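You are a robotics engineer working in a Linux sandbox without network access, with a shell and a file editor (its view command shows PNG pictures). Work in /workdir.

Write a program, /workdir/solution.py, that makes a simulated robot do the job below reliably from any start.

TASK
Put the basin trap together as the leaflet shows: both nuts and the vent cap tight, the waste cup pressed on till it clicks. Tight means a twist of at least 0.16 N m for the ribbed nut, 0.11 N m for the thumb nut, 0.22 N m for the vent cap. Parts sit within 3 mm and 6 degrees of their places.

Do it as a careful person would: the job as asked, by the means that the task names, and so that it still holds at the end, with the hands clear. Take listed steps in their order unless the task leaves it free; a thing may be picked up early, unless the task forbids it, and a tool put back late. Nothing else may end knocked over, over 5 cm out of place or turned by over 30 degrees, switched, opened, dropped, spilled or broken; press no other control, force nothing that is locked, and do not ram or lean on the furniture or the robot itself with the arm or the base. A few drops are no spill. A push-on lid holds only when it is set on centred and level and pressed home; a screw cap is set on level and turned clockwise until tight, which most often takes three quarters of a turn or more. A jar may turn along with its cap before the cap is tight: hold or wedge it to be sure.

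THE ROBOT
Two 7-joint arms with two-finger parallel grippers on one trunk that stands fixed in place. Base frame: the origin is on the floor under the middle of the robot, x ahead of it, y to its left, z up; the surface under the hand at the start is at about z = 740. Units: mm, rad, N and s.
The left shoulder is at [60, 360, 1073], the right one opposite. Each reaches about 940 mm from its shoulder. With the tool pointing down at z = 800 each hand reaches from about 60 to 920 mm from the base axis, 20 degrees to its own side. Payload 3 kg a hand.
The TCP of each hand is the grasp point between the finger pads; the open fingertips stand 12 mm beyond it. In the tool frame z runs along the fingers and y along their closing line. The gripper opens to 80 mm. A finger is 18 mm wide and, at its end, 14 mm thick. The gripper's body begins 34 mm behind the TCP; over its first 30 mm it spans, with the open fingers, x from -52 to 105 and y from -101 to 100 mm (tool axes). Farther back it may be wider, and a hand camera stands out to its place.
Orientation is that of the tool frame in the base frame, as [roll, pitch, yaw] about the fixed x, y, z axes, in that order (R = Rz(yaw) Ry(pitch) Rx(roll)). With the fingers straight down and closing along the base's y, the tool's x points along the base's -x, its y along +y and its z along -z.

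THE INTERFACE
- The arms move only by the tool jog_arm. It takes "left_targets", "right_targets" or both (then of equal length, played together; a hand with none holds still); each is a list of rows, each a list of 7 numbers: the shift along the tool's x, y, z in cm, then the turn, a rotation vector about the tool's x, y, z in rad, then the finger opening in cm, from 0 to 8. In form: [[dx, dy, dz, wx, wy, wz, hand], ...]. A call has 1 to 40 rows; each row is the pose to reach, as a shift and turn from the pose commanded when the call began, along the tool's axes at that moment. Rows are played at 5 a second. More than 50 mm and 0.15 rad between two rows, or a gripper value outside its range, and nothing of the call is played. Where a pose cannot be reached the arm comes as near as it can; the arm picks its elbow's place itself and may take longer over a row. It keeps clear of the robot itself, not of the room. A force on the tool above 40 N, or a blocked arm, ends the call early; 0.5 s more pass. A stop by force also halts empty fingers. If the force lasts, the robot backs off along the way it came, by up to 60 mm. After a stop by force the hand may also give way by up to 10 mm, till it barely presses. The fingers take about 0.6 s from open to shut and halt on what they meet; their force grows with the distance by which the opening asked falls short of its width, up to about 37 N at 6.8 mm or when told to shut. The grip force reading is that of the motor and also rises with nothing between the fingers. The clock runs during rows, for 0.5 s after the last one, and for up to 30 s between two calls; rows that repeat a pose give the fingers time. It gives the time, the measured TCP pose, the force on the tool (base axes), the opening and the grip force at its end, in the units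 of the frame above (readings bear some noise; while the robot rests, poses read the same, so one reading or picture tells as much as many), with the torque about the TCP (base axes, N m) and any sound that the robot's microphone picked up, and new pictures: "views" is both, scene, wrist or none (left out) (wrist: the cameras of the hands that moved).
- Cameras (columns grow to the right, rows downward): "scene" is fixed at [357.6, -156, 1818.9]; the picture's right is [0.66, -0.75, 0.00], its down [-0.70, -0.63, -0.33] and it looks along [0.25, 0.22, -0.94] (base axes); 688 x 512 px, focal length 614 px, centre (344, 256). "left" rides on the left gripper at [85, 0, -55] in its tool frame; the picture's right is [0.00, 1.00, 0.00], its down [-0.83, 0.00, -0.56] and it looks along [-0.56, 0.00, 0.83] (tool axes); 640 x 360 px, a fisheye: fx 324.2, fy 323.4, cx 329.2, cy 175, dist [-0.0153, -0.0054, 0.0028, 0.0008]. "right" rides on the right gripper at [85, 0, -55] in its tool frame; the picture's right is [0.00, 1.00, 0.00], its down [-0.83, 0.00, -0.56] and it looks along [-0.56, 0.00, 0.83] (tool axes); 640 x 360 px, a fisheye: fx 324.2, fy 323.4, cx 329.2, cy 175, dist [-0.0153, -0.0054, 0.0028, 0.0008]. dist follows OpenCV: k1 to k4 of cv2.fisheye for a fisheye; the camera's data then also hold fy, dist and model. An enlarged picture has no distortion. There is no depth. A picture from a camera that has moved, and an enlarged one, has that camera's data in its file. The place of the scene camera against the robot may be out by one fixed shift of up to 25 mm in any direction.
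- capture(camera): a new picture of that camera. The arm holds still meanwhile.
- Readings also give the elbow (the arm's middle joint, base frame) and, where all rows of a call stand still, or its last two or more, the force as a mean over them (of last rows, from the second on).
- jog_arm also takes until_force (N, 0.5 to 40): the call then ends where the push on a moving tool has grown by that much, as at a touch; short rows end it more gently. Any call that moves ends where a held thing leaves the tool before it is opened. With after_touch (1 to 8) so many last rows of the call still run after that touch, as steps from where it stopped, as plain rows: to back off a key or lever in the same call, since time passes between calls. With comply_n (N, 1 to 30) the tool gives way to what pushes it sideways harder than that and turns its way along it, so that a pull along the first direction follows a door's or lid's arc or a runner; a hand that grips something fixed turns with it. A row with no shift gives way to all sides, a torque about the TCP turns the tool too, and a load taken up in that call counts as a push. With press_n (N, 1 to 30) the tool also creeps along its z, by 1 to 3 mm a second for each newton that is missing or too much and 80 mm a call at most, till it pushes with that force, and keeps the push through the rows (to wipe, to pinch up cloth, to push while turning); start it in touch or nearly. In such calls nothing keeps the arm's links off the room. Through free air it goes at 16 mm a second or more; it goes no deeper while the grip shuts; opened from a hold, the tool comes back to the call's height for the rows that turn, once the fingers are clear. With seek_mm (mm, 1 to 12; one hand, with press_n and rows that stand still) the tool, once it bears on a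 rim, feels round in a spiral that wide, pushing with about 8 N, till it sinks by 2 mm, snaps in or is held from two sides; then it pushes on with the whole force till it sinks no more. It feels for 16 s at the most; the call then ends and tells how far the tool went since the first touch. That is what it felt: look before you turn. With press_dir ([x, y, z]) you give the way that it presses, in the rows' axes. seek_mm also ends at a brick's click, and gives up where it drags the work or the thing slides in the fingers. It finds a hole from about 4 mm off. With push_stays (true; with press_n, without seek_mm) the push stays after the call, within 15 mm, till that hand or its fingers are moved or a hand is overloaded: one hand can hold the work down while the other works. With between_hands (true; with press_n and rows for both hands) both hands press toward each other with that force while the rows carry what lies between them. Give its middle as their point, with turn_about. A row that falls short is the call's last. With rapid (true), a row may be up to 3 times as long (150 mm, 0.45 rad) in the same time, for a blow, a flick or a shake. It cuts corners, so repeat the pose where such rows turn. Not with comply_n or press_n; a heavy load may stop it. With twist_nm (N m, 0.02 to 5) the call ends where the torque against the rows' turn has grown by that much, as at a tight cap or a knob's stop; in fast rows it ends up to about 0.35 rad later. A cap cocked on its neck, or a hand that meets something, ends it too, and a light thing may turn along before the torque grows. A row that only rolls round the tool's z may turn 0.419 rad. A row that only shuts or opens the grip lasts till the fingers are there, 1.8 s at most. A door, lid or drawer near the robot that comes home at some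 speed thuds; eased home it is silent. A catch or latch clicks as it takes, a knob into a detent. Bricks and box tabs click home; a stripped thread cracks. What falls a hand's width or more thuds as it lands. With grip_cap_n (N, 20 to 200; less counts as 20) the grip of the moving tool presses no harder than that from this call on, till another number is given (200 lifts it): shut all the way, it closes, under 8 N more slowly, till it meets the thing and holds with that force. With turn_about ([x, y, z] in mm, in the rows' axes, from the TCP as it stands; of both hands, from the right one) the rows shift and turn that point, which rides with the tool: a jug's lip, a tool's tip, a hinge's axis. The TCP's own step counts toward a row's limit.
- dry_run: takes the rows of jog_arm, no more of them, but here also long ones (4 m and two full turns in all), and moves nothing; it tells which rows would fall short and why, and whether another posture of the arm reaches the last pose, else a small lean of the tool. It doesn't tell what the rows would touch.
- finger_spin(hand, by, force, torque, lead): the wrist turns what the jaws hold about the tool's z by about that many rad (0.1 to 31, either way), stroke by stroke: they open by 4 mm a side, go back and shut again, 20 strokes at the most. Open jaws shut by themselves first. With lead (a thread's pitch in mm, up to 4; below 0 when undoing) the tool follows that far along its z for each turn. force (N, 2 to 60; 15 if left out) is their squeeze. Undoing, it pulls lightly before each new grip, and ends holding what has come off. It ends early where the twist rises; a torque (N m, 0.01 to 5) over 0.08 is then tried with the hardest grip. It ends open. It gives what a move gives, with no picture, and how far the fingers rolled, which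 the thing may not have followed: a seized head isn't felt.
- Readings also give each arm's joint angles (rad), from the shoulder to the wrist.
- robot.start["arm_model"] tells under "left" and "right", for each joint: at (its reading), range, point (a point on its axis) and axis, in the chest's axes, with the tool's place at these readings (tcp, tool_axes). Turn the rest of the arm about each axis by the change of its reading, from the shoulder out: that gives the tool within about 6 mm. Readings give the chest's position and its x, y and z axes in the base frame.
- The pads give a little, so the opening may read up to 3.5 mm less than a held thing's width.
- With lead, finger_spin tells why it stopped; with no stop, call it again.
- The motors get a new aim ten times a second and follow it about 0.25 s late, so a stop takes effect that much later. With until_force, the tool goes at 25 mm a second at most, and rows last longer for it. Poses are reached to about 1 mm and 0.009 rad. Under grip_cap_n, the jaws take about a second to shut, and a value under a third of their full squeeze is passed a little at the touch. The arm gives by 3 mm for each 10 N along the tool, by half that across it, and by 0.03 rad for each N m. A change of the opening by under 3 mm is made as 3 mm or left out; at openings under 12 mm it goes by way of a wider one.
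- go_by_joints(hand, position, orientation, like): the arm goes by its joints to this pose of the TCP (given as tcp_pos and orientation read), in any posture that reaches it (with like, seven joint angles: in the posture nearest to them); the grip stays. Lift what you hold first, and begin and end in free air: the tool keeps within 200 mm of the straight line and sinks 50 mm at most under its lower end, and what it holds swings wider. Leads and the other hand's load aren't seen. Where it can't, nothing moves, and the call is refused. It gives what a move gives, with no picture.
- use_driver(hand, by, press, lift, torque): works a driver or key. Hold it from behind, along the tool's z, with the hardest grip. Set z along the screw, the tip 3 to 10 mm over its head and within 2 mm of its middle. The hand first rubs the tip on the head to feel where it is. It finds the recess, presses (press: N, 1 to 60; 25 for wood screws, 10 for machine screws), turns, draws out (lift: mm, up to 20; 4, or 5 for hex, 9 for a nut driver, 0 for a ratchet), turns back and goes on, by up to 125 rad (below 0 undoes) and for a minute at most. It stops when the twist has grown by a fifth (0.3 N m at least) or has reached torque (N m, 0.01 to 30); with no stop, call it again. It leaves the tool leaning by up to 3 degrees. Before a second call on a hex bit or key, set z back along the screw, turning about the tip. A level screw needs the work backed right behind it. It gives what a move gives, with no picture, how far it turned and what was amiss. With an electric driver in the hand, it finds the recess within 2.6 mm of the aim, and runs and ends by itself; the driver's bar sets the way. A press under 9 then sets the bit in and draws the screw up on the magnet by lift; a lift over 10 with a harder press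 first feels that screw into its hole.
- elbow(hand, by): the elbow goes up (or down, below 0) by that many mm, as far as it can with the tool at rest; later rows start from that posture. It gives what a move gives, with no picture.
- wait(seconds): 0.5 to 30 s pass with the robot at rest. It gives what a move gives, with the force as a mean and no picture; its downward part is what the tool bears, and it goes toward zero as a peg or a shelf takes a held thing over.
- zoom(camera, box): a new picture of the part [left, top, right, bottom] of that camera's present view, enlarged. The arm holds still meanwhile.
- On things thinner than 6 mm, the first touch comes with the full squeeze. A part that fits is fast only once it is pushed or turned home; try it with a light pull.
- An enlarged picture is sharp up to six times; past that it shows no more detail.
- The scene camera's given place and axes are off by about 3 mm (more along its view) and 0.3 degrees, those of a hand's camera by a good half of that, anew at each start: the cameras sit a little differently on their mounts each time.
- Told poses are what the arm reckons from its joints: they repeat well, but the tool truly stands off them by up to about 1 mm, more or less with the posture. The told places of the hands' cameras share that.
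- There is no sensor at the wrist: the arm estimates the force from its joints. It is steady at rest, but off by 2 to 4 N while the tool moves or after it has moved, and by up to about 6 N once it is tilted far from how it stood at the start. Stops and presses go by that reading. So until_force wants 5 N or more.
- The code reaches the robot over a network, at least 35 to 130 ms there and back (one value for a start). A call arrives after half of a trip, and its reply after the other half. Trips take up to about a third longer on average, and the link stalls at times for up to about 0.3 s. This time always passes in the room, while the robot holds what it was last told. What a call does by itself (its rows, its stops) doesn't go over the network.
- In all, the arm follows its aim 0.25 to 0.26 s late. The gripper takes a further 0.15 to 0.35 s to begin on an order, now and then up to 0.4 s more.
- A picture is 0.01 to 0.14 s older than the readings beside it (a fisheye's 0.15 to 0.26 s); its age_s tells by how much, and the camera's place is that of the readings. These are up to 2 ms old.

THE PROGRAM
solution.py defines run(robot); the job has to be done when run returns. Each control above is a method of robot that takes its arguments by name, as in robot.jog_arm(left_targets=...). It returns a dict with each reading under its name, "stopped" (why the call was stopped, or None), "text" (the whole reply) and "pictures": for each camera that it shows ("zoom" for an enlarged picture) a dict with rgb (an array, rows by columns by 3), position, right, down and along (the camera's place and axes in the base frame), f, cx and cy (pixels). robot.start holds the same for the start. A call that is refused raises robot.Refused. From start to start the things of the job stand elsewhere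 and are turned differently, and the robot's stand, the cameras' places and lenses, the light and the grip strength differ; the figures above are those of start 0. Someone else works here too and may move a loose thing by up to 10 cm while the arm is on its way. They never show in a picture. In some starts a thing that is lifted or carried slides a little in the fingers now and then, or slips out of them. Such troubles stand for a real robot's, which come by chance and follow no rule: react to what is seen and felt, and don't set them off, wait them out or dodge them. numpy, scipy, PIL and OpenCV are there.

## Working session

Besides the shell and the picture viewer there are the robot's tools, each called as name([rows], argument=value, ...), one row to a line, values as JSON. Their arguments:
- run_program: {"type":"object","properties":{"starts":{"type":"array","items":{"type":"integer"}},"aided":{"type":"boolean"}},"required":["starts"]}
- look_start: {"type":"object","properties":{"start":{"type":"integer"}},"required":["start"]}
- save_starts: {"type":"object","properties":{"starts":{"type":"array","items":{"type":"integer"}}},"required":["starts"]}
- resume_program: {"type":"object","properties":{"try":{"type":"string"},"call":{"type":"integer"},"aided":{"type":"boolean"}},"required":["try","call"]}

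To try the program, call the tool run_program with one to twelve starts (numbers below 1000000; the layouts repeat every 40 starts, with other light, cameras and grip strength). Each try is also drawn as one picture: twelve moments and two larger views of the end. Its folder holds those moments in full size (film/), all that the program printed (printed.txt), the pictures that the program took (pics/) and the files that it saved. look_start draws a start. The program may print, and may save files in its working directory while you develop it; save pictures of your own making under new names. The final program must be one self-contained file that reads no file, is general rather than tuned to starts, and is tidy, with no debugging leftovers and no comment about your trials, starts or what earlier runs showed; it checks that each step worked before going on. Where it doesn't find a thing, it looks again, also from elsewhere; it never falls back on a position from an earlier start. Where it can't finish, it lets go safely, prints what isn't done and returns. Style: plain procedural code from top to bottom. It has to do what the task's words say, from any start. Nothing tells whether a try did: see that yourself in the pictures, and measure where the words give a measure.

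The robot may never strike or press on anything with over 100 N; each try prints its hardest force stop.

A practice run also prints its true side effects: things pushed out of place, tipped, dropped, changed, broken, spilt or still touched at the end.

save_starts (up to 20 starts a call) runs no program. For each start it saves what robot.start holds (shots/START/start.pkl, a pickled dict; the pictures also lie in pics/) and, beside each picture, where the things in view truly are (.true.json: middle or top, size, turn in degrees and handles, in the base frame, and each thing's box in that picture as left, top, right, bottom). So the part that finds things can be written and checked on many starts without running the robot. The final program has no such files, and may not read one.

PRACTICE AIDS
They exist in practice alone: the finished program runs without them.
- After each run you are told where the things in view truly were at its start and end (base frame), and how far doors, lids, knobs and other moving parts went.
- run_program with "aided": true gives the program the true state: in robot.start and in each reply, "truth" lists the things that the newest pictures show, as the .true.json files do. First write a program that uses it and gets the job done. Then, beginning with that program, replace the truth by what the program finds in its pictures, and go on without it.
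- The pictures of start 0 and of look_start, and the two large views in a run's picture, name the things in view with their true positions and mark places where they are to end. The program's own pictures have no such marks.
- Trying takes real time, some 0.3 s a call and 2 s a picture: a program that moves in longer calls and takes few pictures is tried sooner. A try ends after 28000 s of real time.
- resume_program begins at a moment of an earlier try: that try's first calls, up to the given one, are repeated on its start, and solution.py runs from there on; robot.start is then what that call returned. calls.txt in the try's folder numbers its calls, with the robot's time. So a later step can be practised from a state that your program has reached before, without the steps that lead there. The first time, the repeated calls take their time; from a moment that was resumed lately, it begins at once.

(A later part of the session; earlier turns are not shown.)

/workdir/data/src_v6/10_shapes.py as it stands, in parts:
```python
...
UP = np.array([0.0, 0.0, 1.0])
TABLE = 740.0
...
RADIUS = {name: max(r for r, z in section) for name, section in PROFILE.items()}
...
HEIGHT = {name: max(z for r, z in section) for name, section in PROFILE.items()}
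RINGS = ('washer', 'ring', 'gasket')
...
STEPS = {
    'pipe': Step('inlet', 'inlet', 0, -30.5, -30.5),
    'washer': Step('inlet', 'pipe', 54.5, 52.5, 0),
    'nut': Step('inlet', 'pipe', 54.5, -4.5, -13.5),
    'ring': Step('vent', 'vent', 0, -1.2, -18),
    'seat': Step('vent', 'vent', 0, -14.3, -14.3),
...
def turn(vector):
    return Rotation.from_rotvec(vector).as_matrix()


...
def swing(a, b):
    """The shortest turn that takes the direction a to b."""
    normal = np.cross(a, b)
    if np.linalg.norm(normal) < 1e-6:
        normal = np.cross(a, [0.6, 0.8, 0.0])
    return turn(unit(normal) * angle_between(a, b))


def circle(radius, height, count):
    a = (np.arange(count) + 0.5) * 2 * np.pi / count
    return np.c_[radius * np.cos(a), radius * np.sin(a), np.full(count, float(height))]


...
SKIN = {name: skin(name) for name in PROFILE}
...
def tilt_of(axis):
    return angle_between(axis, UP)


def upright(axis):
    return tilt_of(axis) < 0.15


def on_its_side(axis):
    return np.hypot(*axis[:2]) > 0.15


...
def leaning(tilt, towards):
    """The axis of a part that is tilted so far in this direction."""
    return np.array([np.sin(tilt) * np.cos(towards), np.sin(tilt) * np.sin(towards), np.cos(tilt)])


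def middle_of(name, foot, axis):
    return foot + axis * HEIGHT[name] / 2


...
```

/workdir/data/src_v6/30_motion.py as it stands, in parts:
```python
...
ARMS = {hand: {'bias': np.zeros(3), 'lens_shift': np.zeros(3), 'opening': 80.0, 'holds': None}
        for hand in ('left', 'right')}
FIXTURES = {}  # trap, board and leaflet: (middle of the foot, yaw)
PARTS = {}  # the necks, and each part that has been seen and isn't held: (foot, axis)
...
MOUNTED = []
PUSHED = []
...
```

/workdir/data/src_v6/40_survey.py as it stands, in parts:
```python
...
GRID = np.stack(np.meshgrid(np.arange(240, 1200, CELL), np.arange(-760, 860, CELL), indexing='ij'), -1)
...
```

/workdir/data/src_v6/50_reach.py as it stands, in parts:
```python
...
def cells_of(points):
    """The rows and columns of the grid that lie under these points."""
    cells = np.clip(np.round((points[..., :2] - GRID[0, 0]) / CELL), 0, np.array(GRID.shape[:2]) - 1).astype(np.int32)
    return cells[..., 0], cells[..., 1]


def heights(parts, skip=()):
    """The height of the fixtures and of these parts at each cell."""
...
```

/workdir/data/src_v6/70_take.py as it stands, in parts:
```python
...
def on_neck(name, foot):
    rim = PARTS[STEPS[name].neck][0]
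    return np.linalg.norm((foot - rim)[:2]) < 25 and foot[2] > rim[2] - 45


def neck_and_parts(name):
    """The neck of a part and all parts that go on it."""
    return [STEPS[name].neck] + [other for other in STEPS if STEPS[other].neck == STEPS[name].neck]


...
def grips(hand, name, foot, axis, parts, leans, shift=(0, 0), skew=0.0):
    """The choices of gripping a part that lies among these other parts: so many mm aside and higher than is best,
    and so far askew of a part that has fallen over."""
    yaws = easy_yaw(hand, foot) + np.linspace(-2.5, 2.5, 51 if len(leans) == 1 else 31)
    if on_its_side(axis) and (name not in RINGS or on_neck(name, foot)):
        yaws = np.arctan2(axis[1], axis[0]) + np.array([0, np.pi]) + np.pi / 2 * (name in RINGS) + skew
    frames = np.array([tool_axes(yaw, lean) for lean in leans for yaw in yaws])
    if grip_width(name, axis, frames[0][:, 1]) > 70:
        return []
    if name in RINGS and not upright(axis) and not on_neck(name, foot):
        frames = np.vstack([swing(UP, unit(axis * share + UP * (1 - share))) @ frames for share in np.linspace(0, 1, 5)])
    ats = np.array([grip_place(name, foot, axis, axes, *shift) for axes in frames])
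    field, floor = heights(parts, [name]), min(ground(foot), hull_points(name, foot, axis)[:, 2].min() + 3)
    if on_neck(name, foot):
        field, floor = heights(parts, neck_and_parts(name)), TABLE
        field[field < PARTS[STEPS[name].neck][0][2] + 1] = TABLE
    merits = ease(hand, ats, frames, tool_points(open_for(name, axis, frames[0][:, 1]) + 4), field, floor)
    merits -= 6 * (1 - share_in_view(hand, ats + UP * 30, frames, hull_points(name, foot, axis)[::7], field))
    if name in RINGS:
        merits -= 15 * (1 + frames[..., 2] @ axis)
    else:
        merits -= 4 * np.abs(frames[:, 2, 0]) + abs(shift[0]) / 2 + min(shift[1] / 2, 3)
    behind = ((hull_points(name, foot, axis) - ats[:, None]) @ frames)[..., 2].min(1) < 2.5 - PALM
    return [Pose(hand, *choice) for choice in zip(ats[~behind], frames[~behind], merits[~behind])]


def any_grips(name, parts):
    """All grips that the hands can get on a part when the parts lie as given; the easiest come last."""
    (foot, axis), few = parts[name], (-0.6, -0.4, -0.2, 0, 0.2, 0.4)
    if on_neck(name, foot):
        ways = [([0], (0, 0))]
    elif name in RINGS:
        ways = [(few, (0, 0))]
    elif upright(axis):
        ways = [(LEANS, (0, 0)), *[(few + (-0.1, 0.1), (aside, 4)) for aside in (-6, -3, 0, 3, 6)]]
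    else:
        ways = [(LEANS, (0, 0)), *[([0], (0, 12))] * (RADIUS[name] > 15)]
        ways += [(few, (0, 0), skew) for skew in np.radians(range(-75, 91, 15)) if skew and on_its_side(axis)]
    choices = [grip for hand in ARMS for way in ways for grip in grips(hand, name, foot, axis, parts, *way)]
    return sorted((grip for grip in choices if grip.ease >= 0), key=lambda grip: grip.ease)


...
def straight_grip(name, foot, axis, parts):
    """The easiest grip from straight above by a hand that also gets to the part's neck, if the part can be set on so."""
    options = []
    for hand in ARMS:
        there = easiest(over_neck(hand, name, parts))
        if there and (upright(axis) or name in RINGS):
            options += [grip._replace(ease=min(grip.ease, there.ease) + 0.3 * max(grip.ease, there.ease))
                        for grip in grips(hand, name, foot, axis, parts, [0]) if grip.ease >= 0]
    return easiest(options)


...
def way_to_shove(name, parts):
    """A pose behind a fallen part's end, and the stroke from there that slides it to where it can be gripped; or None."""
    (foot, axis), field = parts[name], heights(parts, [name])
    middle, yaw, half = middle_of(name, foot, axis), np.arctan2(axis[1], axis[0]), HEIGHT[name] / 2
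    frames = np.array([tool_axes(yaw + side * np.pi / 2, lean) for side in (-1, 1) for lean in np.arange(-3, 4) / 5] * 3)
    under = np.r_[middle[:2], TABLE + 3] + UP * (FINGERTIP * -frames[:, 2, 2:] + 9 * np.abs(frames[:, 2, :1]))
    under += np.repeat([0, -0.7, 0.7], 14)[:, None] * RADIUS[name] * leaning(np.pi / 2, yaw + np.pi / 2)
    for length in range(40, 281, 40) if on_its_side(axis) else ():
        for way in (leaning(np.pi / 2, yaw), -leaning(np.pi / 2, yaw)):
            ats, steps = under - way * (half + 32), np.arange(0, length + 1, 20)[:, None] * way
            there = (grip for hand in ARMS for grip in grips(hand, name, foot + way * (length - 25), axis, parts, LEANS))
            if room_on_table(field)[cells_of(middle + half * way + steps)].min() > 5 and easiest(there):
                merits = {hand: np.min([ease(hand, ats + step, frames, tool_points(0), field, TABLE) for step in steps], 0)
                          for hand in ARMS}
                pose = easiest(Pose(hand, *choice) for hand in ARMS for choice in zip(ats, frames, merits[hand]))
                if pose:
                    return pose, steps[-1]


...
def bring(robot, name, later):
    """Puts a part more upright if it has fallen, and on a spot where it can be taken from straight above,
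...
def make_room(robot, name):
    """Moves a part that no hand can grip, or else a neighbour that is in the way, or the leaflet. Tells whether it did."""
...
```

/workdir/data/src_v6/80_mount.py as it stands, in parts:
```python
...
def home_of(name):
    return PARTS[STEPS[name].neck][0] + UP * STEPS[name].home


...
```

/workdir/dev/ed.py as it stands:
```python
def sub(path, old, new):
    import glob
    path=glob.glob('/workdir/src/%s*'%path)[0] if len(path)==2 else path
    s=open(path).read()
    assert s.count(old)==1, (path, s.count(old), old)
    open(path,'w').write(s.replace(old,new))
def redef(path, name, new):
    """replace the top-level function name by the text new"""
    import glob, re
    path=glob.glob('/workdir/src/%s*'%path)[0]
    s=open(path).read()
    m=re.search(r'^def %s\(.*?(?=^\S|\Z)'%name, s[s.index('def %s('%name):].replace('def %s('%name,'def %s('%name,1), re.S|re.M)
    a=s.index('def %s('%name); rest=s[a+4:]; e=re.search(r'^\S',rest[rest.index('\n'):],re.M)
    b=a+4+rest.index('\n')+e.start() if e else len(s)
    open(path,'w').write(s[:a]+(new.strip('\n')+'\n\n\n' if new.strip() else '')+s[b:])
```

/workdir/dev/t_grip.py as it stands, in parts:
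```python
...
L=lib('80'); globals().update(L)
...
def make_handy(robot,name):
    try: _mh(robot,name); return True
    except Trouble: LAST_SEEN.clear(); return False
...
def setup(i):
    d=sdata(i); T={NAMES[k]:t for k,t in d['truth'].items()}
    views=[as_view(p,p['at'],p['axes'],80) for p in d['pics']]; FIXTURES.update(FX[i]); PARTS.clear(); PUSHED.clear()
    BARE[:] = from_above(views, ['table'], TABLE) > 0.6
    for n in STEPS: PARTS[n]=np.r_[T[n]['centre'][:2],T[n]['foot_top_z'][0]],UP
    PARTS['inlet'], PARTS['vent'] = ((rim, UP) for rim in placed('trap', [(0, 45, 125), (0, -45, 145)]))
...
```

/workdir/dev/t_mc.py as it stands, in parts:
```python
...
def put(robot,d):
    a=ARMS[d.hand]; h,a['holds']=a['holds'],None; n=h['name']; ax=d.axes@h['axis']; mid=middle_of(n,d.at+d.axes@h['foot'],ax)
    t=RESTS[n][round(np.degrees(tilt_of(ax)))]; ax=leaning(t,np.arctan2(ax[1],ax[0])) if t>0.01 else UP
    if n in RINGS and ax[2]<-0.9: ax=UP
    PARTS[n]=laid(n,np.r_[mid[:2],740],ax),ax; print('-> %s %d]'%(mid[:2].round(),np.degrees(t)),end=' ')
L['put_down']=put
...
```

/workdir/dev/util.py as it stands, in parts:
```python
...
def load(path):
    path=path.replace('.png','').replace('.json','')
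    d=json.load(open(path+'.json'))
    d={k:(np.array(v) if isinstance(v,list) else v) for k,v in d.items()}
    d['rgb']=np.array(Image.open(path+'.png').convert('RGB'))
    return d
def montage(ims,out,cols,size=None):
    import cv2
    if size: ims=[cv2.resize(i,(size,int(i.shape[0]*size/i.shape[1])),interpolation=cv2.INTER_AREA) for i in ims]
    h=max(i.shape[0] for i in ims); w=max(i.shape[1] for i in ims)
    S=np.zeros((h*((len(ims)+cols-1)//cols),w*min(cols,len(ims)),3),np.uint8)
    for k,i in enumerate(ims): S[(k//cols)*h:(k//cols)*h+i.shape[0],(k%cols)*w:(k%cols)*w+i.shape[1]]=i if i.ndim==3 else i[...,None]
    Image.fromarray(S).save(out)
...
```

```bash
cd /workdir; cat dev/t_grip.py; sed -n 1,12p runs/050_start288/log.txt | cut -c1-200; grep -n "slipped" -B6 runs/050_start294/log.txt | cut -c1-220 | head -30
```

```text
import sys,time,pickle; sys.path.insert(0,'dev')
from util import *; import cv2
L=lib('80'); globals().update(L)
np.set_printoptions(suppress=True,linewidth=220,precision=2)
class R: start=pickle.load(open('shots/11/start.pkl','rb'))
read_start(R)
FX=pickle.load(open('data/fixtures.pkl','rb'))
def fake_take(robot,name,g):
    print('[bring %s %s lean %.2f'%(name,g.hand,-np.arcsin(g.axes[2,0])),end=' '); ARMS[g.hand]['holds']=hold_of(name,*PARTS[name],g.at,g.axes); del PARTS[name]
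def fake_put(robot,d):
    a=ARMS[d.hand]; h,a['holds']=a['holds'],None; foot=d.at+d.axes@h['foot']; ax=d.axes@h['axis']
    print('->',foot.round(),'tilt %.2f]'%tilt_of(ax),end=' '); PARTS[h['name']]=np.r_[foot[:2],740],UP
def fake_push(robot,place):
    if PUSHED: return False
    PUSHED.append('leaflet'); m,yaw=FIXTURES['leaflet']; sg=np.sign(((place-m)@turn(UP*yaw))[1])
    FIXTURES['leaflet']=placed('leaflet',[35,-sg*6,0]),yaw-sg*0.105; print('[push]',end=' '); return True
def fake_search(robot,name): LAST_SEEN.pop(name)
_mh=make_handy
def make_handy(robot,name):
    try: _mh(robot,name); return True
    except Trouble: LAST_SEEN.clear(); return False
def fake_shove(robot,name):
    w=way_to_shove(name,PARTS)
    if w: PARTS[name]=PARTS[name][0]+w[1]-15*unit(w[1]),PARTS[name][1]; print('[shove %d]'%np.linalg.norm(w[1]),end=' ')
    return bool(w)
L['shove']=fake_shove; L['search']=fake_search; L['push_leaflet']=fake_push; L['take']=fake_take; L['put_down']=fake_put
def setup(i):
    d=sdata(i); T={NAMES[k]:t for k,t in d['truth'].items()}
    views=[as_view(p,p['at'],p['axes'],80) for p in d['pics']]; FIXTURES.update(FX[i]); PARTS.clear(); PUSHED.clear()
    BARE[:] = from_above(views, ['table'], TABLE) > 0.6
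    for n in STEPS: PARTS[n]=np.r_[T[n]['centre'][:2],T[n]['foot_top_z'][0]],UP
    PARTS['inlet'], PARTS['vent'] = ((rim, UP) for rim in placed('trap', [(0, 45, 125), (0, -45, 145)]))
if __name__=='__main__':
  for i in [int(a) for a in sys.argv[1:]]:
    setup(i); t0=time.time()
    print(i,FIXTURES['trap'][0][:2],end=': ')
    for cur in STEPS: make_handy(None,cur)
    for cur in STEPS:
        g=straight_grip(cur,*PARTS[cur],PARTS)
        if not g:
            if not bring(None,cur,PARTS): print('[%s NO WAY]'%cur,end=' ')
        else:
            h,at,ax,_=g; j,_=elbow_up(h,at[None],ax[None]); sp=within_reach(h,at[None],ax[None])[1]; rm=room(arm_points(h,j,tool_points(open_for(cur)+4)),heights(PARTS,[cur]),PARTS[cur][0][2])
            print('%s:%s%s'%(cur[:4],h[0],'' if rm[0]>=9 and sp[0]>15 else '(room %d spare %d)'%(rm[0],sp[0])),end=' ')
        if cur=='thumb':
            for h in ARMS: ARMS[h]['joints']=elbow_up(h,*[x[None] for x in resting_pose(h)])[0][0]
            for hand,holder in (('right','left'),('left','right')):
                w=easiest(over_neck(hand,'thumb',PARTS)) and side_holds(holder,hand)
                if w: print('(holder %s %d ways, dir %s)'%(holder,len(w),w[0][1][:,2]),end=' '); break
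            else: print('(NO HOLDER)',end=' ')
        PARTS[cur]=home_of(cur),UP
        if not viewpoints(cur,home_of(cur)): print('[NO VIEW]',end=' ')
    print('%.0fs'%(time.time()-t0),flush=True)
[0 t0] == survey 
[20 t50]   -> pipe[590, 408, 740]0.74 washer[718, 158, 757]0.69 nut[623, 169, 740]0.59 ring[792, 386, 757]0.67 seat[827, -230, 740]0.65 float[837, -116, 740]0.72 cap[645, -266, 740]0.73 cup[853, 485, 
[20 t50]   -> {'trap': ([687.0, -28.0], 0.0), 'board': ([750.0, 266.0], -0.31), 'leaflet': ([978.0, 14.0], 0.03)}
[20 t50] == calibrate left
[23 t66]   FIT 1 calibrate inlet [690.64  16.05 865.59] d(tool) [-2.9 -2.3 -0.6] tilt [0.2 0.2] up 0 share 0.92 sup 44  
[25 t73] raise_elbow<travel elbow l [687.3  17.8 918.4] w 80.0 F [ 0.1 -0.5  0.1] {'by': 200} ['left hand out of reach, approached as far as the arm can: row 1']
[26 t73]   FIT 2 calibrate inlet [690.41  13.54 865.83] d(tool) [-4.3  2.3 -0.8] tilt [0.1 0.1] up 0 share 0.90 sup 36  
[28 t78] raise_elbow<travel elbow l [686.9  17.2 920.1] w 80.0 F [-1.   0.5  0.5] {'by': 200} ['left hand out of reach, approached as far as the arm can: row 1']
[29 t78]   FIT 3 calibrate inlet [689.06  15.07 865.55] d(tool) [ 1.7  2.2 -0.5] tilt [0.2 0.1] up 0 share 0.95 sup 49  
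[29 t78]   -> [ 1.19 -0.17  0.66]
[29 t78] == calibrate right
[35 t93]   FIT 4 calibrate vent [691.46 -75.29 887.93] d(tool) [ 4.9  1.2 -2.9] tilt [ 0.2 -0.3] up 0 share 0.99 sup 50  
85-[123 t363] take<mount  l [638.5 406.7 783. ] w 15.4 F [ 0.  -1.6 -0.3]  
86-[124 t365] take<mount  l [638.2 407.6 769.1] w 15.4 F [-0.7 -0.8  0.5] {'until_force': 5} ['TOUCH']
87-[125 t366] take<mount  l [639.6 407.4 770.1] w 15.4 F [-1.2 -0.5 -0.1]  
88-[126 t368] take<mount  l [639.3 407.3 770.2] w 5.4 F [-0.9 -0.1 -0.2]  
89-[127 t370] take<mount  l [640.  406.8 796. ] w 5.4 F [-0.1 -1.3 -0.9]  
90-[128 t375] travel<set_on  l [659.6 -70.7 943.1] w 0.3 F [-0.9 -0.4 -0.4]  ['stopped in row 22 (left hand): the held thing left the tool; the commanded pose is now the measured one']
91:[128 t375] !! TROUBLE in mount the red ring slipped out of the fingers
```

View /workdir/runs/050_start294/film.png

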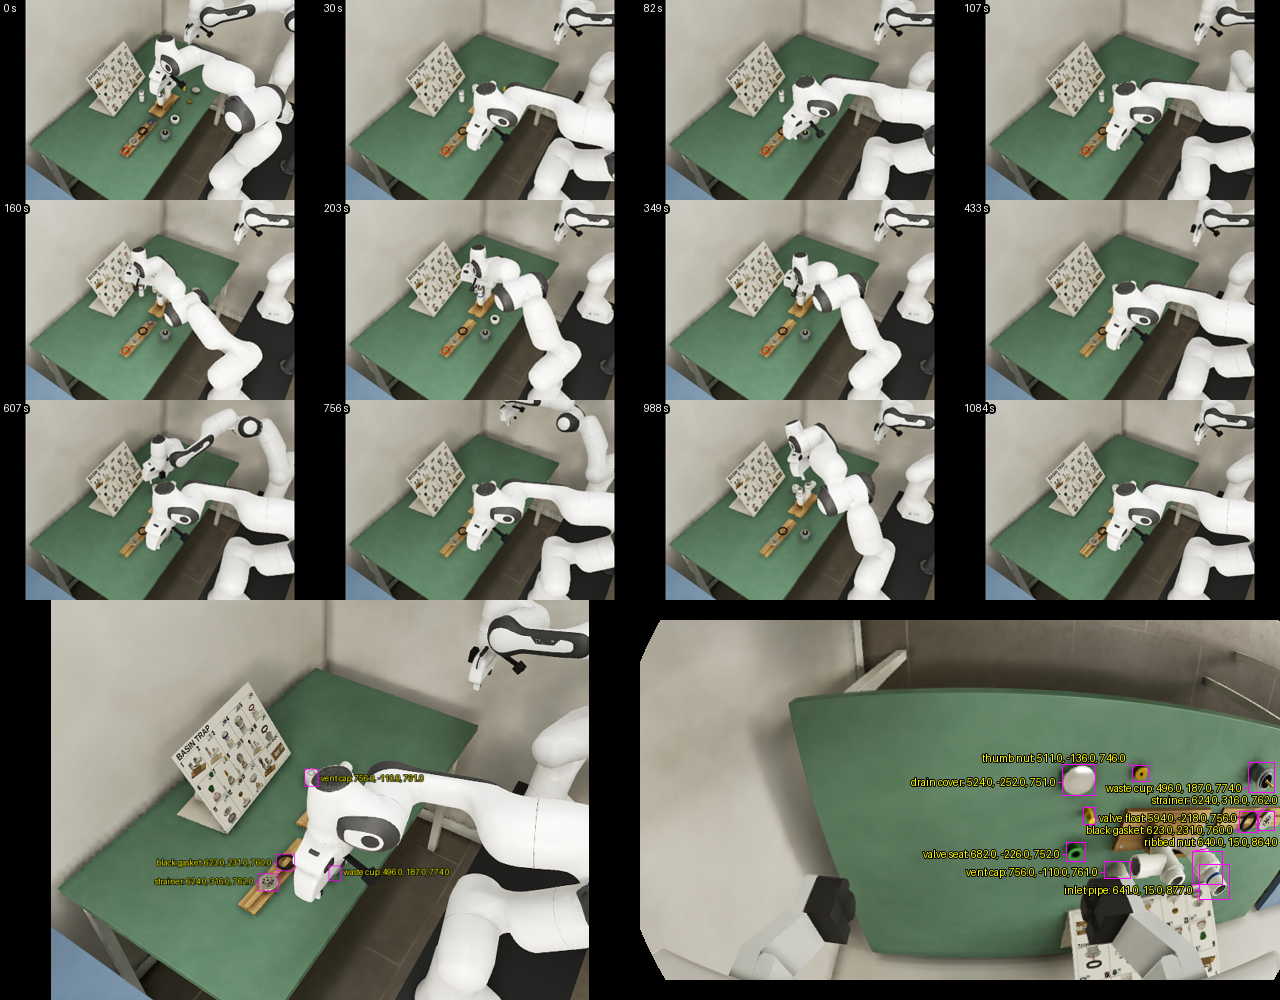

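```bash
cd /workdir; cat > dev/t_rmc.py <<'E'
"""offline Monte Carlo of rings that lean on things: python3 dev/t_rmc.py N layout..."""
import sys,io,contextlib; sys.path.insert(0,'dev')
from t_grip import *
def put(robot,d):
    a=ARMS[d.hand]; h,a['holds']=a['holds'],None; n=h['name']; ax=d.axes@h['axis']; mid=middle_of(n,d.at+d.axes@h['foot'],ax)
    PARTS[n]=np.r_[mid[:2],740],UP; print('-> %s %d]'%(mid[:2].round(),np.degrees(tilt_of(ax))),end=' ')
L['put_down']=put
def true_height(p):
    h=np.full(p.shape[:-1],740.)
    for nm,blocks in (('trap',[((-50,50),(-110,110),12),((-31,31),(-50,50),59),((-20,20),(-66,66),122)]),('board',[((-30,30),(-145,145),11),((-9,9),(-145,145),17)])):
        m,yaw=FIXTURES[nm]; q=(p-m)@turn(UP*yaw)
        for x,y,z in blocks: h=np.where((q[...,0]>x[0])&(q[...,0]<x[1])&(q[...,1]>y[0])&(q[...,1]<y[1]),np.maximum(h,740+z),h)
    return h
AX=[UP]+[leaning(t,a) for t in np.radians(np.arange(3,85,3)) for a in np.radians(np.arange(0,360,15))]
def rest(n,p):
    loc=SKIN[n][::3].reshape(-1,3)-UP*HEIGHT[n]/2
    pts=np.array([loc@swing(UP,a).T for a in AX]); z=(true_height(pts+p)-pts[...,2]).max(1); k=z.argmin()
    return np.r_[p[:2],z[k]]-AX[k]*HEIGHT[n]/2,AX[k]
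def samples(N,i,rng):
    setup(i)
    with contextlib.redirect_stdout(io.StringIO()):
        for cur in STEPS: make_handy(None,cur)
    for cur in STEPS:
        keep=dict(PARTS); fx=dict(FIXTURES); pushed=list(PUSHED)
        for k in range(N if cur in RINGS else 0):
            others=[v[0] for n,v in PARTS.items() if n in STEPS and n!=cur and n not in MOUNTED]
            while True:
                s=rng.uniform(0,1.1); p=keep[cur][0]*(1-s)+home_of(cur)*s+rng.normal(0,45,3); p[2]=0
                if min(np.linalg.norm((p-o)[:2]) for o in others)<55: continue
                foot,ax=rest(cur,p)
                if foot[2]<775: break
            PARTS[cur]=foot,ax
            yield cur
            PARTS.clear(); PARTS.update(keep); FIXTURES.update(fx); PUSHED[:]=pushed
        PARTS[cur]=home_of(cur),UP; MOUNTED.append(cur)
    MOUNTED.clear()
if __name__=='__main__':
  tot=bad=tilted=0; fails=[]
  for i in map(int,sys.argv[2:]):
    for cur in samples(int(sys.argv[1]),i,np.random.default_rng(i)):
        out=io.StringIO(); ok=False; foot,ax=PARTS[cur]; before=pickle.dumps((cur,dict(PARTS),dict(FIXTURES),list(MOUNTED),i))
        with contextlib.redirect_stdout(out):
            for r in range(7):
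                if straight_grip(cur,*PARTS[cur],PARTS): ok=True; break
                if not (bring(None,cur,PARTS) or make_room(None,cur)): break
        tot+=1; bad+=not ok; tilted+=not upright(ax)
        if not ok: fails.append(before)
        loc=lambda nm:((foot-FIXTURES[nm][0])@turn(UP*FIXTURES[nm][1])).round()
        if not ok or r>1: print(i,cur,'OK' if ok else 'FAIL',r,'trap',loc('trap'),'board',loc('board'),'tilt %d'%np.degrees(tilt_of(ax)),ax,out.getvalue()[:130],flush=True)
    print('layout',i,FIXTURES['trap'][0][:2],'failed',bad,'of',tot,'tilted',tilted,flush=True)
  pickle.dump(fails,open('/tmp/rfails_%s.pkl'%sys.argv[2],'wb'))
E
export OMP_NUM_THREADS=1; (timeout 560 python3 dev/t_rmc.py 10 0 2 8 14 > /tmp/r1.txt 2>&1 &  timeout 560 python3 dev/t_rmc.py 10 1 5 13 17 > /tmp/r2.txt 2>&1; wait); cat /tmp/r1.txt /tmp/r2.txt
```

```text
0 washer FAIL 1 trap [  7. 118.   8.] board [ 118. -142.    8.] tilt 24 [0.   0.41 0.91] [push] 
0 washer FAIL 1 trap [-48. 181.   8.] board [  40. -110.    8.] tilt 21 [ 0.31 -0.18  0.93] [push] 
0 washer FAIL 1 trap [-63. 195.  13.] board [  21. -104.   13.] tilt 14 [ 0.22 -0.13  0.97] [push] 
0 ring FAIL 1 trap [ 40. -61.  27.] board [ 225. -289.   27.] tilt 45 [ 0.5  -0.5   0.71] [push] 
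0 ring FAIL 1 trap [ 76. -67.   0.] board [ 260. -278.    0.] tilt 0 [0. 0. 1.] [push] 
0 ring FAIL 1 trap [-36. -70.  28.] board [ 161. -330.   28.] tilt 48 [0.72 0.19 0.67] [push] 
0 ring FAIL 1 trap [-26. -96.  12.] board [ 181. -349.   12.] tilt 0 [0. 0. 1.] [push] 
0 ring FAIL 1 trap [45.  1. 17.] board [ 202. -230.   17.] tilt 50 [0.78 0.   0.63] [push] 
0 ring FAIL 1 trap [ 35. -70.  24.] board [ 225. -298.   24.] tilt 39 [ 0.61 -0.16  0.78] [push] 
0 gasket FAIL 1 trap [-24. 245.   9.] board [ 34. -41.   9.] tilt 18 [ 0.27 -0.15  0.95] [push] 
0 gasket FAIL 1 trap [46. 72. 12.] board [ 172. -166.   12.] tilt 0 [0. 0. 1.] [push] 
layout 0 [690.  71.] failed 11 of 30 tilted 18
2 washer FAIL 1 trap [54. 94.  9.] board [  68. -249.    9.] tilt 24 [0.41 0.   0.91] [push] 
2 washer OK 2 trap [81. 14.  0.] board [ 109. -323.    0.] tilt 0 [0. 0. 1.] [push] [bring washer right lean 0.20 -> [390.  20.] 0] 
2 ring FAIL 1 trap [ 54. -35.   9.] board [  91. -376.    9.] tilt 21 [0.36 0.   0.93] [push] 
2 ring FAIL 1 trap [-44. -71.  12.] board [   0. -428.   12.] tilt 0 [0. 0. 1.] [push] 
2 ring FAIL 1 trap [-44. -22.  33.] board [  -8. -380.   33.] tilt 69 [0.93 0.   0.36] [push] 
1 washer FAIL 1 trap [ 53. 109.   7.] board [  11. -167.    7.] tilt 21 [0.31 0.18 0.93] [push] 
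1 washer FAIL 1 trap [-56.  99.   8.] board [ -98. -177.    8.] tilt 21 [-0.35  0.09  0.93] [push] 
1 ring FAIL 1 trap [  1. -80.  32.] board [ -41. -356.   32.] tilt 63 [0.   0.89 0.45] [push] 
1 ring FAIL 1 trap [ 45. 147.  14.] board [   3. -129.   14.] tilt 8 [ 0.04 -0.15  0.99] [push] 
1 ring FAIL 1 trap [-40. -32.  34.] board [ -82. -308.   34.] tilt 81 [0.99 0.   0.16] [push] 
1 ring FAIL 1 trap [  10. -107.   11.] board [ -32. -383.   11.] tilt 21 [-0.   -0.36  0.93] [push] 
1 gasket FAIL 1 trap [ 29. 127.  15.] board [ -13. -149.   15.] tilt 6 [-0.07 -0.07  0.99] [push] 
1 gasket FAIL 1 trap [ 32. 140.  11.] board [ -10. -136.   11.] tilt 18 [-0.08 -0.3   0.95] [push] 
1 gasket FAIL 1 trap [  4. 145.   7.] board [ -38. -131.    7.] tilt 14 [-0.25 -0.07  0.97] [push] 
layout 1 [591. -79.] failed 9 of 30 tilted 19
```

```bash
cd /workdir; cat > /tmp/e.py <<'E'
import sys; sys.path.insert(0,'dev')
from ed import *
sub('70',"""    if on_neck(name, foot):
        field, floor = heights(parts, neck_and_parts(name)), TABLE
        field[field < PARTS[STEPS[name].neck][0][2] + 1] = TABLE
""","""    if on_neck(name, foot):
        field, floor = heights(parts, neck_and_parts(name)), TABLE
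        field[field < PARTS[STEPS[name].neck][0][2] + 1] = TABLE
    elif name in RINGS and foot[2] > TABLE + 3:
        under = foot[2] - 5 - (GRID - foot[:2]) @ axis[:2] / max(axis[2], 0.1)
        field = np.where(field < TABLE + 18, np.clip(under, TABLE, field), field).astype(np.float32)
""")
sub('70',"""        ways = [(few, (0, 0))]
    elif upright""","""        ways = [(few + (-0.8, 0.6), (0, 0))]
    elif upright""")
sub('70',"""                        for grip in grips(hand, name, foot, axis, parts, [0]) if grip.ease >= 0]""",
"""                        for grip in grips(hand, name, foot, axis, parts, [0])
                        if grip.ease >= 0 and grip.axes[:, 2] @ axis < -0.92]""")
sub('70',"""    for length in range(40, 281, 40) if on_its_side(axis) else ():""","""    for length in range(40, 281, 40) if on_its_side(axis) and name not in RINGS else ():""")
E
python3 /tmp/e.py; export OMP_NUM_THREADS=1; sed -i 's/if not (bring(None,cur,PARTS) or make_room(None,cur)): break/if not (bring(None,cur,PARTS) or (ROOM and make_room(None,cur))): break/; s/^AX=/ROOM=os.environ.get("ROOM")\nAX=/' dev/t_rmc.py; (timeout 560 python3 dev/t_rmc.py 10 0 2 8 14 > /tmp/r1.txt 2>&1 &  timeout 560 python3 dev/t_rmc.py 10 1 5 13 17 > /tmp/r2.txt 2>&1; wait); cat /tmp/r1.txt /tmp/r2.txt
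```

```text
0 ring FAIL 0 trap [ 40. -61.  27.] board [ 225. -289.   27.] tilt 45 [ 0.5  -0.5   0.71] 
0 ring FAIL 0 trap [ 76. -67.   0.] board [ 260. -278.    0.] tilt 0 [0. 0. 1.] 
0 ring FAIL 0 trap [-26. -96.  12.] board [ 181. -349.   12.] tilt 0 [0. 0. 1.] 
0 ring FAIL 0 trap [45.  1. 17.] board [ 202. -230.   17.] tilt 50 [0.78 0.   0.63] 
0 ring FAIL 0 trap [ 35. -70.  24.] board [ 225. -298.   24.] tilt 39 [ 0.61 -0.16  0.78] 
0 gasket FAIL 0 trap [46. 72. 12.] board [ 172. -166.   12.] tilt 0 [0. 0. 1.] 
layout 0 [690.  71.] failed 6 of 30 tilted 18
2 washer FAIL 0 trap [81. 14.  0.] board [ 109. -323.    0.] tilt 0 [0. 0. 1.] 
2 ring FAIL 0 trap [ 54. -35.   9.] board [  91. -376.    9.] tilt 21 [0.36 0.   0.93] 
2 ring FAIL 0 trap [-44. -71.  12.] board [   0. -428.   12.] tilt 0 [0. 0. 1.] 
2 ring FAIL 0 trap [-44. -22.  33.] board [  -8. -380.   33.] tilt 69 [0.93 0.   0.36] 
2 gasket FAIL 0 trap [133. 307.   0.] board [109. -25.   0.] tilt 0 [0. 0. 1.] 
2 gasket FAIL 0 trap [73. 60.  7.] board [  93. -279.    7.] tilt 14 [0.26 0.   0.97] 
layout 2 [537. -28.] failed 12 of 60 tilted 33
8 washer FAIL 0 trap [-44.  73.  12.] board [ -30. -242.   12.] tilt 0 [0. 0. 1.] 
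8 washer FAIL 0 trap [78. 51.  0.] board [  92. -226.    0.] tilt 0 [0. 0. 1.] 
8 washer FAIL 0 trap [-42. -30.  32.] board [   3. -340.   32.] tilt 81 [0.99 0.   0.16] 
8 ring FAIL 0 trap [ 16. -78.  33.] board [  73. -367.   33.] tilt 72 [0.   0.95 0.31] 
8 gasket FAIL 0 trap [76. 79.  6.] board [  81. -200.    6.] tilt 11 [0.21 0.   0.98] 
8 gasket FAIL 0 trap [46. 79. 12.] board [  54. -209.   12.] tilt 0 [0. 0. 1.] 
8 gasket FAIL 0 trap [82. 84.  0.] board [  86. -192.    0.] tilt 0 [0. 0. 1.] 
layout 8 [690. -28.] failed 19 of 90 tilted 49
14 washer FAIL 0 trap [47. 25. 29.] board [  62. -272.   29.] tilt 63 [-0.89  0.    0.45] 
layout 14 [642. -28.] failed 20 of 120 tilted 66
1 ring FAIL 0 trap [  1. -80.  32.] board [ -41. -356.   32.] tilt 63 [0.   0.89 0.45] 
1 ring FAIL 0 trap [-40. -32.  34.] board [ -82. -308.   34.] tilt 81 [0.99 0.   0.16] 
1 ring FAIL 0 trap [  10. -107.   11.] board [ -32. -383.   11.] tilt 21 [-0.   -0.36  0.93] 
layout 1 [591. -79.] failed 3 of 30 tilted 19
5 washer FAIL 0 trap [49.  4. 11.] board [  28. -284.   11.] tilt 32 [0.54 0.   0.84] 
5 ring FAIL 0 trap [ 49. -50.  13.] board [  39. -337.   13.] tilt 36 [0.59 0.   0.81] 
5 ring FAIL 0 trap [-47.  -8.  15.] board [ -63. -316.   15.] tilt 45 [-0.71  0.    0.71] 
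layout 5 [591. 119.] failed 6 of 60 tilted 39
13 washer FAIL 0 trap [138. 118.   0.] board [  43. -185.    0.] tilt 0 [0. 0. 1.] 
13 washer FAIL 0 trap [108. 173.   8.] board [  37. -123.    8.] tilt 21 [0.31 0.18 0.93] 
13 ring FAIL 0 trap [ 42. -60.  22.] board [-118. -309.   22.] tilt 45 [ 0.68 -0.18  0.71] 
13 gasket FAIL 0 trap [126.  83.   0.] board [  17. -212.    0.] tilt 0 [0. 0. 1.] 
layout 13 [738. -28.] failed 10 of 90 tilted 54
17 washer FAIL 0 trap [157.  88.   0.] board [  -4. -221.    0.] tilt 0 [0. 0. 1.] 
17 washer FAIL 0 trap [127.  77.   0.] board [ -34. -231.    0.] tilt 0 [0. 0. 1.] 
17 ring FAIL 0 trap [166. -13.   0.] board [   2. -322.    0.] tilt 0 [0. 0. 1.] 
17 ring FAIL 0 trap [ 42. -21.  33.] board [-122. -326.   33.] tilt 72 [-0.95  0.    0.31] 
17 gasket FAIL 0 trap [97. 99.  0.] board [ -64. -208.    0.] tilt 0 [0. 0. 1.] 
17 gasket FAIL 0 trap [166.  89.   0.] board [   5. -220.    0.] tilt 0 [0. 0. 1.] 
layout 17 [588. -28.] failed 16 of 120 tilted 63
```

```bash
cd /workdir; cp /tmp/rfails_0.pkl data/rfails_a.pkl; cp /tmp/rfails_1.pkl data/rfails_b.pkl; cat > dev/t_rf.py <<'E'
"""replay failed ring cases with make_room: python3 dev/t_rf.py a|b [k..]"""
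import sys,io,contextlib; sys.path.insert(0,'dev')
from t_rmc import *
F=pickle.load(open('data/rfails_%s.pkl'%sys.argv[1],'rb')); last=None; ims=[]
for k,b in enumerate(F):
    if sys.argv[2:] and str(k) not in sys.argv[2:]: continue
    cur,P,FXs,M,i=pickle.loads(b)
    if i!=last: setup(i); last=i
    PARTS.clear(); PARTS.update(P); FIXTURES.update(FXs); MOUNTED[:]=M; PUSHED.clear()
    foot,ax=PARTS[cur]; out=io.StringIO(); ok=False; t0=time.time()
    f=heights(PARTS); r0,c0=cells_of(foot); im=cv2.applyColorMap(np.uint8(np.clip(np.sqrt(np.pad(f,70,constant_values=740)[r0:r0+140,c0:c0+140]-740)*16,0,255))[::-1,::-1].copy(),cv2.COLORMAP_TURBO)
    im=cv2.resize(im,None,fx=2,fy=2,interpolation=0); cv2.circle(im,(140,140),int(RADIUS[cur]/1.5),(255,255,255),1); cv2.putText(im,'%d L%d %s t%d'%(k,i,cur,np.degrees(tilt_of(ax))),(3,15),0,.5,(255,255,255),1)
    with contextlib.redirect_stdout(out):
        for r in range(7):
            if straight_grip(cur,*PARTS[cur],PARTS): ok=True; break
            if not (bring(None,cur,PARTS) or make_room(None,cur)): break
    print(k,'L',i,cur,'OK' if ok else 'FAIL',r,foot.round(),'trap',(foot-FXs['trap'][0]).round(),'tilt %d'%np.degrees(tilt_of(ax)),out.getvalue()[:170],'%.0fs'%(time.time()-t0),flush=True)
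    if not ok: ims.append(im[...,::-1])
if ims: montage(ims,'pics/rf_%s.png'%sys.argv[1],5)
E
export OMP_NUM_THREADS=1; (timeout 570 python3 dev/t_rf.py a > /tmp/r1.txt 2>&1 &  timeout 570 python3 dev/t_rf.py b > /tmp/r2.txt 2>&1; wait); cat /tmp/r1.txt /tmp/r2.txt
```

```text
0 L 0 ring FAIL 1 [730.  10. 767.] trap [ 40. -61.  27.] tilt 45 [push]  4s
1 L 0 ring FAIL 1 [766.   4. 740.] trap [ 76. -67.   0.] tilt 0 [push]  1s
2 L 0 ring FAIL 1 [664. -25. 752.] trap [-26. -96.  12.] tilt 0 [push]  2s
3 L 0 ring FAIL 1 [735.  72. 757.] trap [45.  1. 17.] tilt 50 [push]  4s
4 L 0 ring FAIL 1 [725.   1. 764.] trap [ 35. -70.  24.] tilt 39 [push]  3s
5 L 0 gasket FAIL 1 [736. 143. 752.] trap [46. 72. 12.] tilt 0 [push]  1s
6 L 2 washer OK 2 [618. -14. 740.] trap [81. 14.  0.] tilt 0 [push] [bring washer right lean 0.20 -> [390.  20.] 0]  3s
7 L 2 ring OK 1 [591. -63. 749.] trap [ 54. -35.   9.] tilt 21 [push]  2s
8 L 2 ring FAIL 1 [493. -99. 752.] trap [-44. -71.  12.] tilt 0 [push]  2s
9 L 2 ring FAIL 1 [493. -50. 773.] trap [-44. -22.  33.] tilt 69 [push]  7s
10 L 2 gasket OK 1 [670. 279. 740.] trap [133. 307.   0.] tilt 0 [push]  1s
11 L 2 gasket OK 2 [610.  32. 747.] trap [73. 60.  7.] tilt 14 [push] [bring gasket right lean 0.40 -> [390.  20.] 1]  7s
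12 L 8 washer OK 2 [646.  45. 752.] trap [-44.  73.  12.] tilt 0 [bring cup left lean -0.00 -> [540.  20.] 0] [bring washer right lean -0.60 -> [510. 110.] 0]  10s
13 L 8 washer FAIL 1 [768.  23. 740.] trap [78. 51.  0.] tilt 0 [push]  1s
14 L 8 washer FAIL 1 [648. -58. 772.] trap [-42. -30.  32.] tilt 81 [push]  10s
15 L 8 ring FAIL 1 [ 706. -106.  773.] trap [ 16. -78.  33.] tilt 72 [push]  9s
16 L 8 gasket FAIL 1 [766.  51. 746.] trap [76. 79.  6.] tilt 11 [push]  5s
17 L 8 gasket FAIL 1 [736.  51. 752.] trap [46. 79. 12.] tilt 0 [push]  1s
18 L 8 gasket FAIL 1 [772.  56. 740.] trap [82. 84.  0.] tilt 0 [push]  1s
19 L 14 washer FAIL 1 [689.  -3. 769.] trap [47. 25. 29.] tilt 63 [push]  8s
0 L 1 ring FAIL 1 [ 592. -159.  772.] trap [  1. -80.  32.] tilt 63 [push]  7s
1 L 1 ring FAIL 1 [ 551. -111.  774.] trap [-40. -32.  34.] tilt 81 [push]  12s
2 L 1 ring FAIL 1 [ 601. -186.  751.] trap [  10. -107.   11.] tilt 21 [push]  7s
3 L 5 washer OK 1 [640. 123. 751.] trap [49.  4. 11.] tilt 32 [push]  4s
4 L 5 ring OK 2 [640.  69. 753.] trap [ 49. -50.  13.] tilt 36 [bring float left lean -0.20 -> [450.  20.] 0] [bring ring left lean 0.62 -> [420. 200.] 2]  11s
5 L 5 ring OK 1 [544. 111. 755.] trap [-47.  -8.  15.] tilt 45 [bring cap left lean -0.00 -> [450.  80.] 0]  8s
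6 L 13 washer FAIL 1 [876.  90. 740.] trap [138. 118.   0.] tilt 0 [push]  1s
7 L 13 washer FAIL 1 [846. 145. 748.] trap [108. 173.   8.] tilt 21 [push]  7s
8 L 13 ring FAIL 1 [780. -88. 762.] trap [ 42. -60.  22.] tilt 45 [push]  4s
9 L 13 gasket FAIL 1 [864.  55. 740.] trap [126.  83.   0.] tilt 0 [push]  1s
10 L 17 washer FAIL 1 [745.  60. 740.] trap [157.  88.   0.] tilt 0 [push]  1s
11 L 17 washer OK 2 [715.  49. 740.] trap [127.  77.   0.] tilt 0 [push] [bring washer left lean -0.20 -> [450. -10.] 0]  3s
12 L 17 ring FAIL 1 [754. -41. 740.] trap [166. -13.   0.] tilt 0 [push]  1s
13 L 17 ring FAIL 1 [630. -49. 773.] trap [ 42. -21.  33.] tilt 72 [push]  4s
14 L 17 gasket OK 2 [685.  71. 740.] trap [97. 99.  0.] tilt 0 [push] [bring gasket left lean -0.40 -> [450.  20.] 0]  3s
15 L 17 gasket FAIL 1 [754.  61. 740.] trap [166.  89.   0.] tilt 0 [push]  1s
```

```bash
cd /workdir; python3 -c "
import cv2,numpy as np
a=cv2.imread('pics/rf_a.png');b=cv2.imread('pics/rf_b.png'); cv2.imwrite('pics/m1.png',np.vstack([a,b]))"
```

```text
(no output)
```

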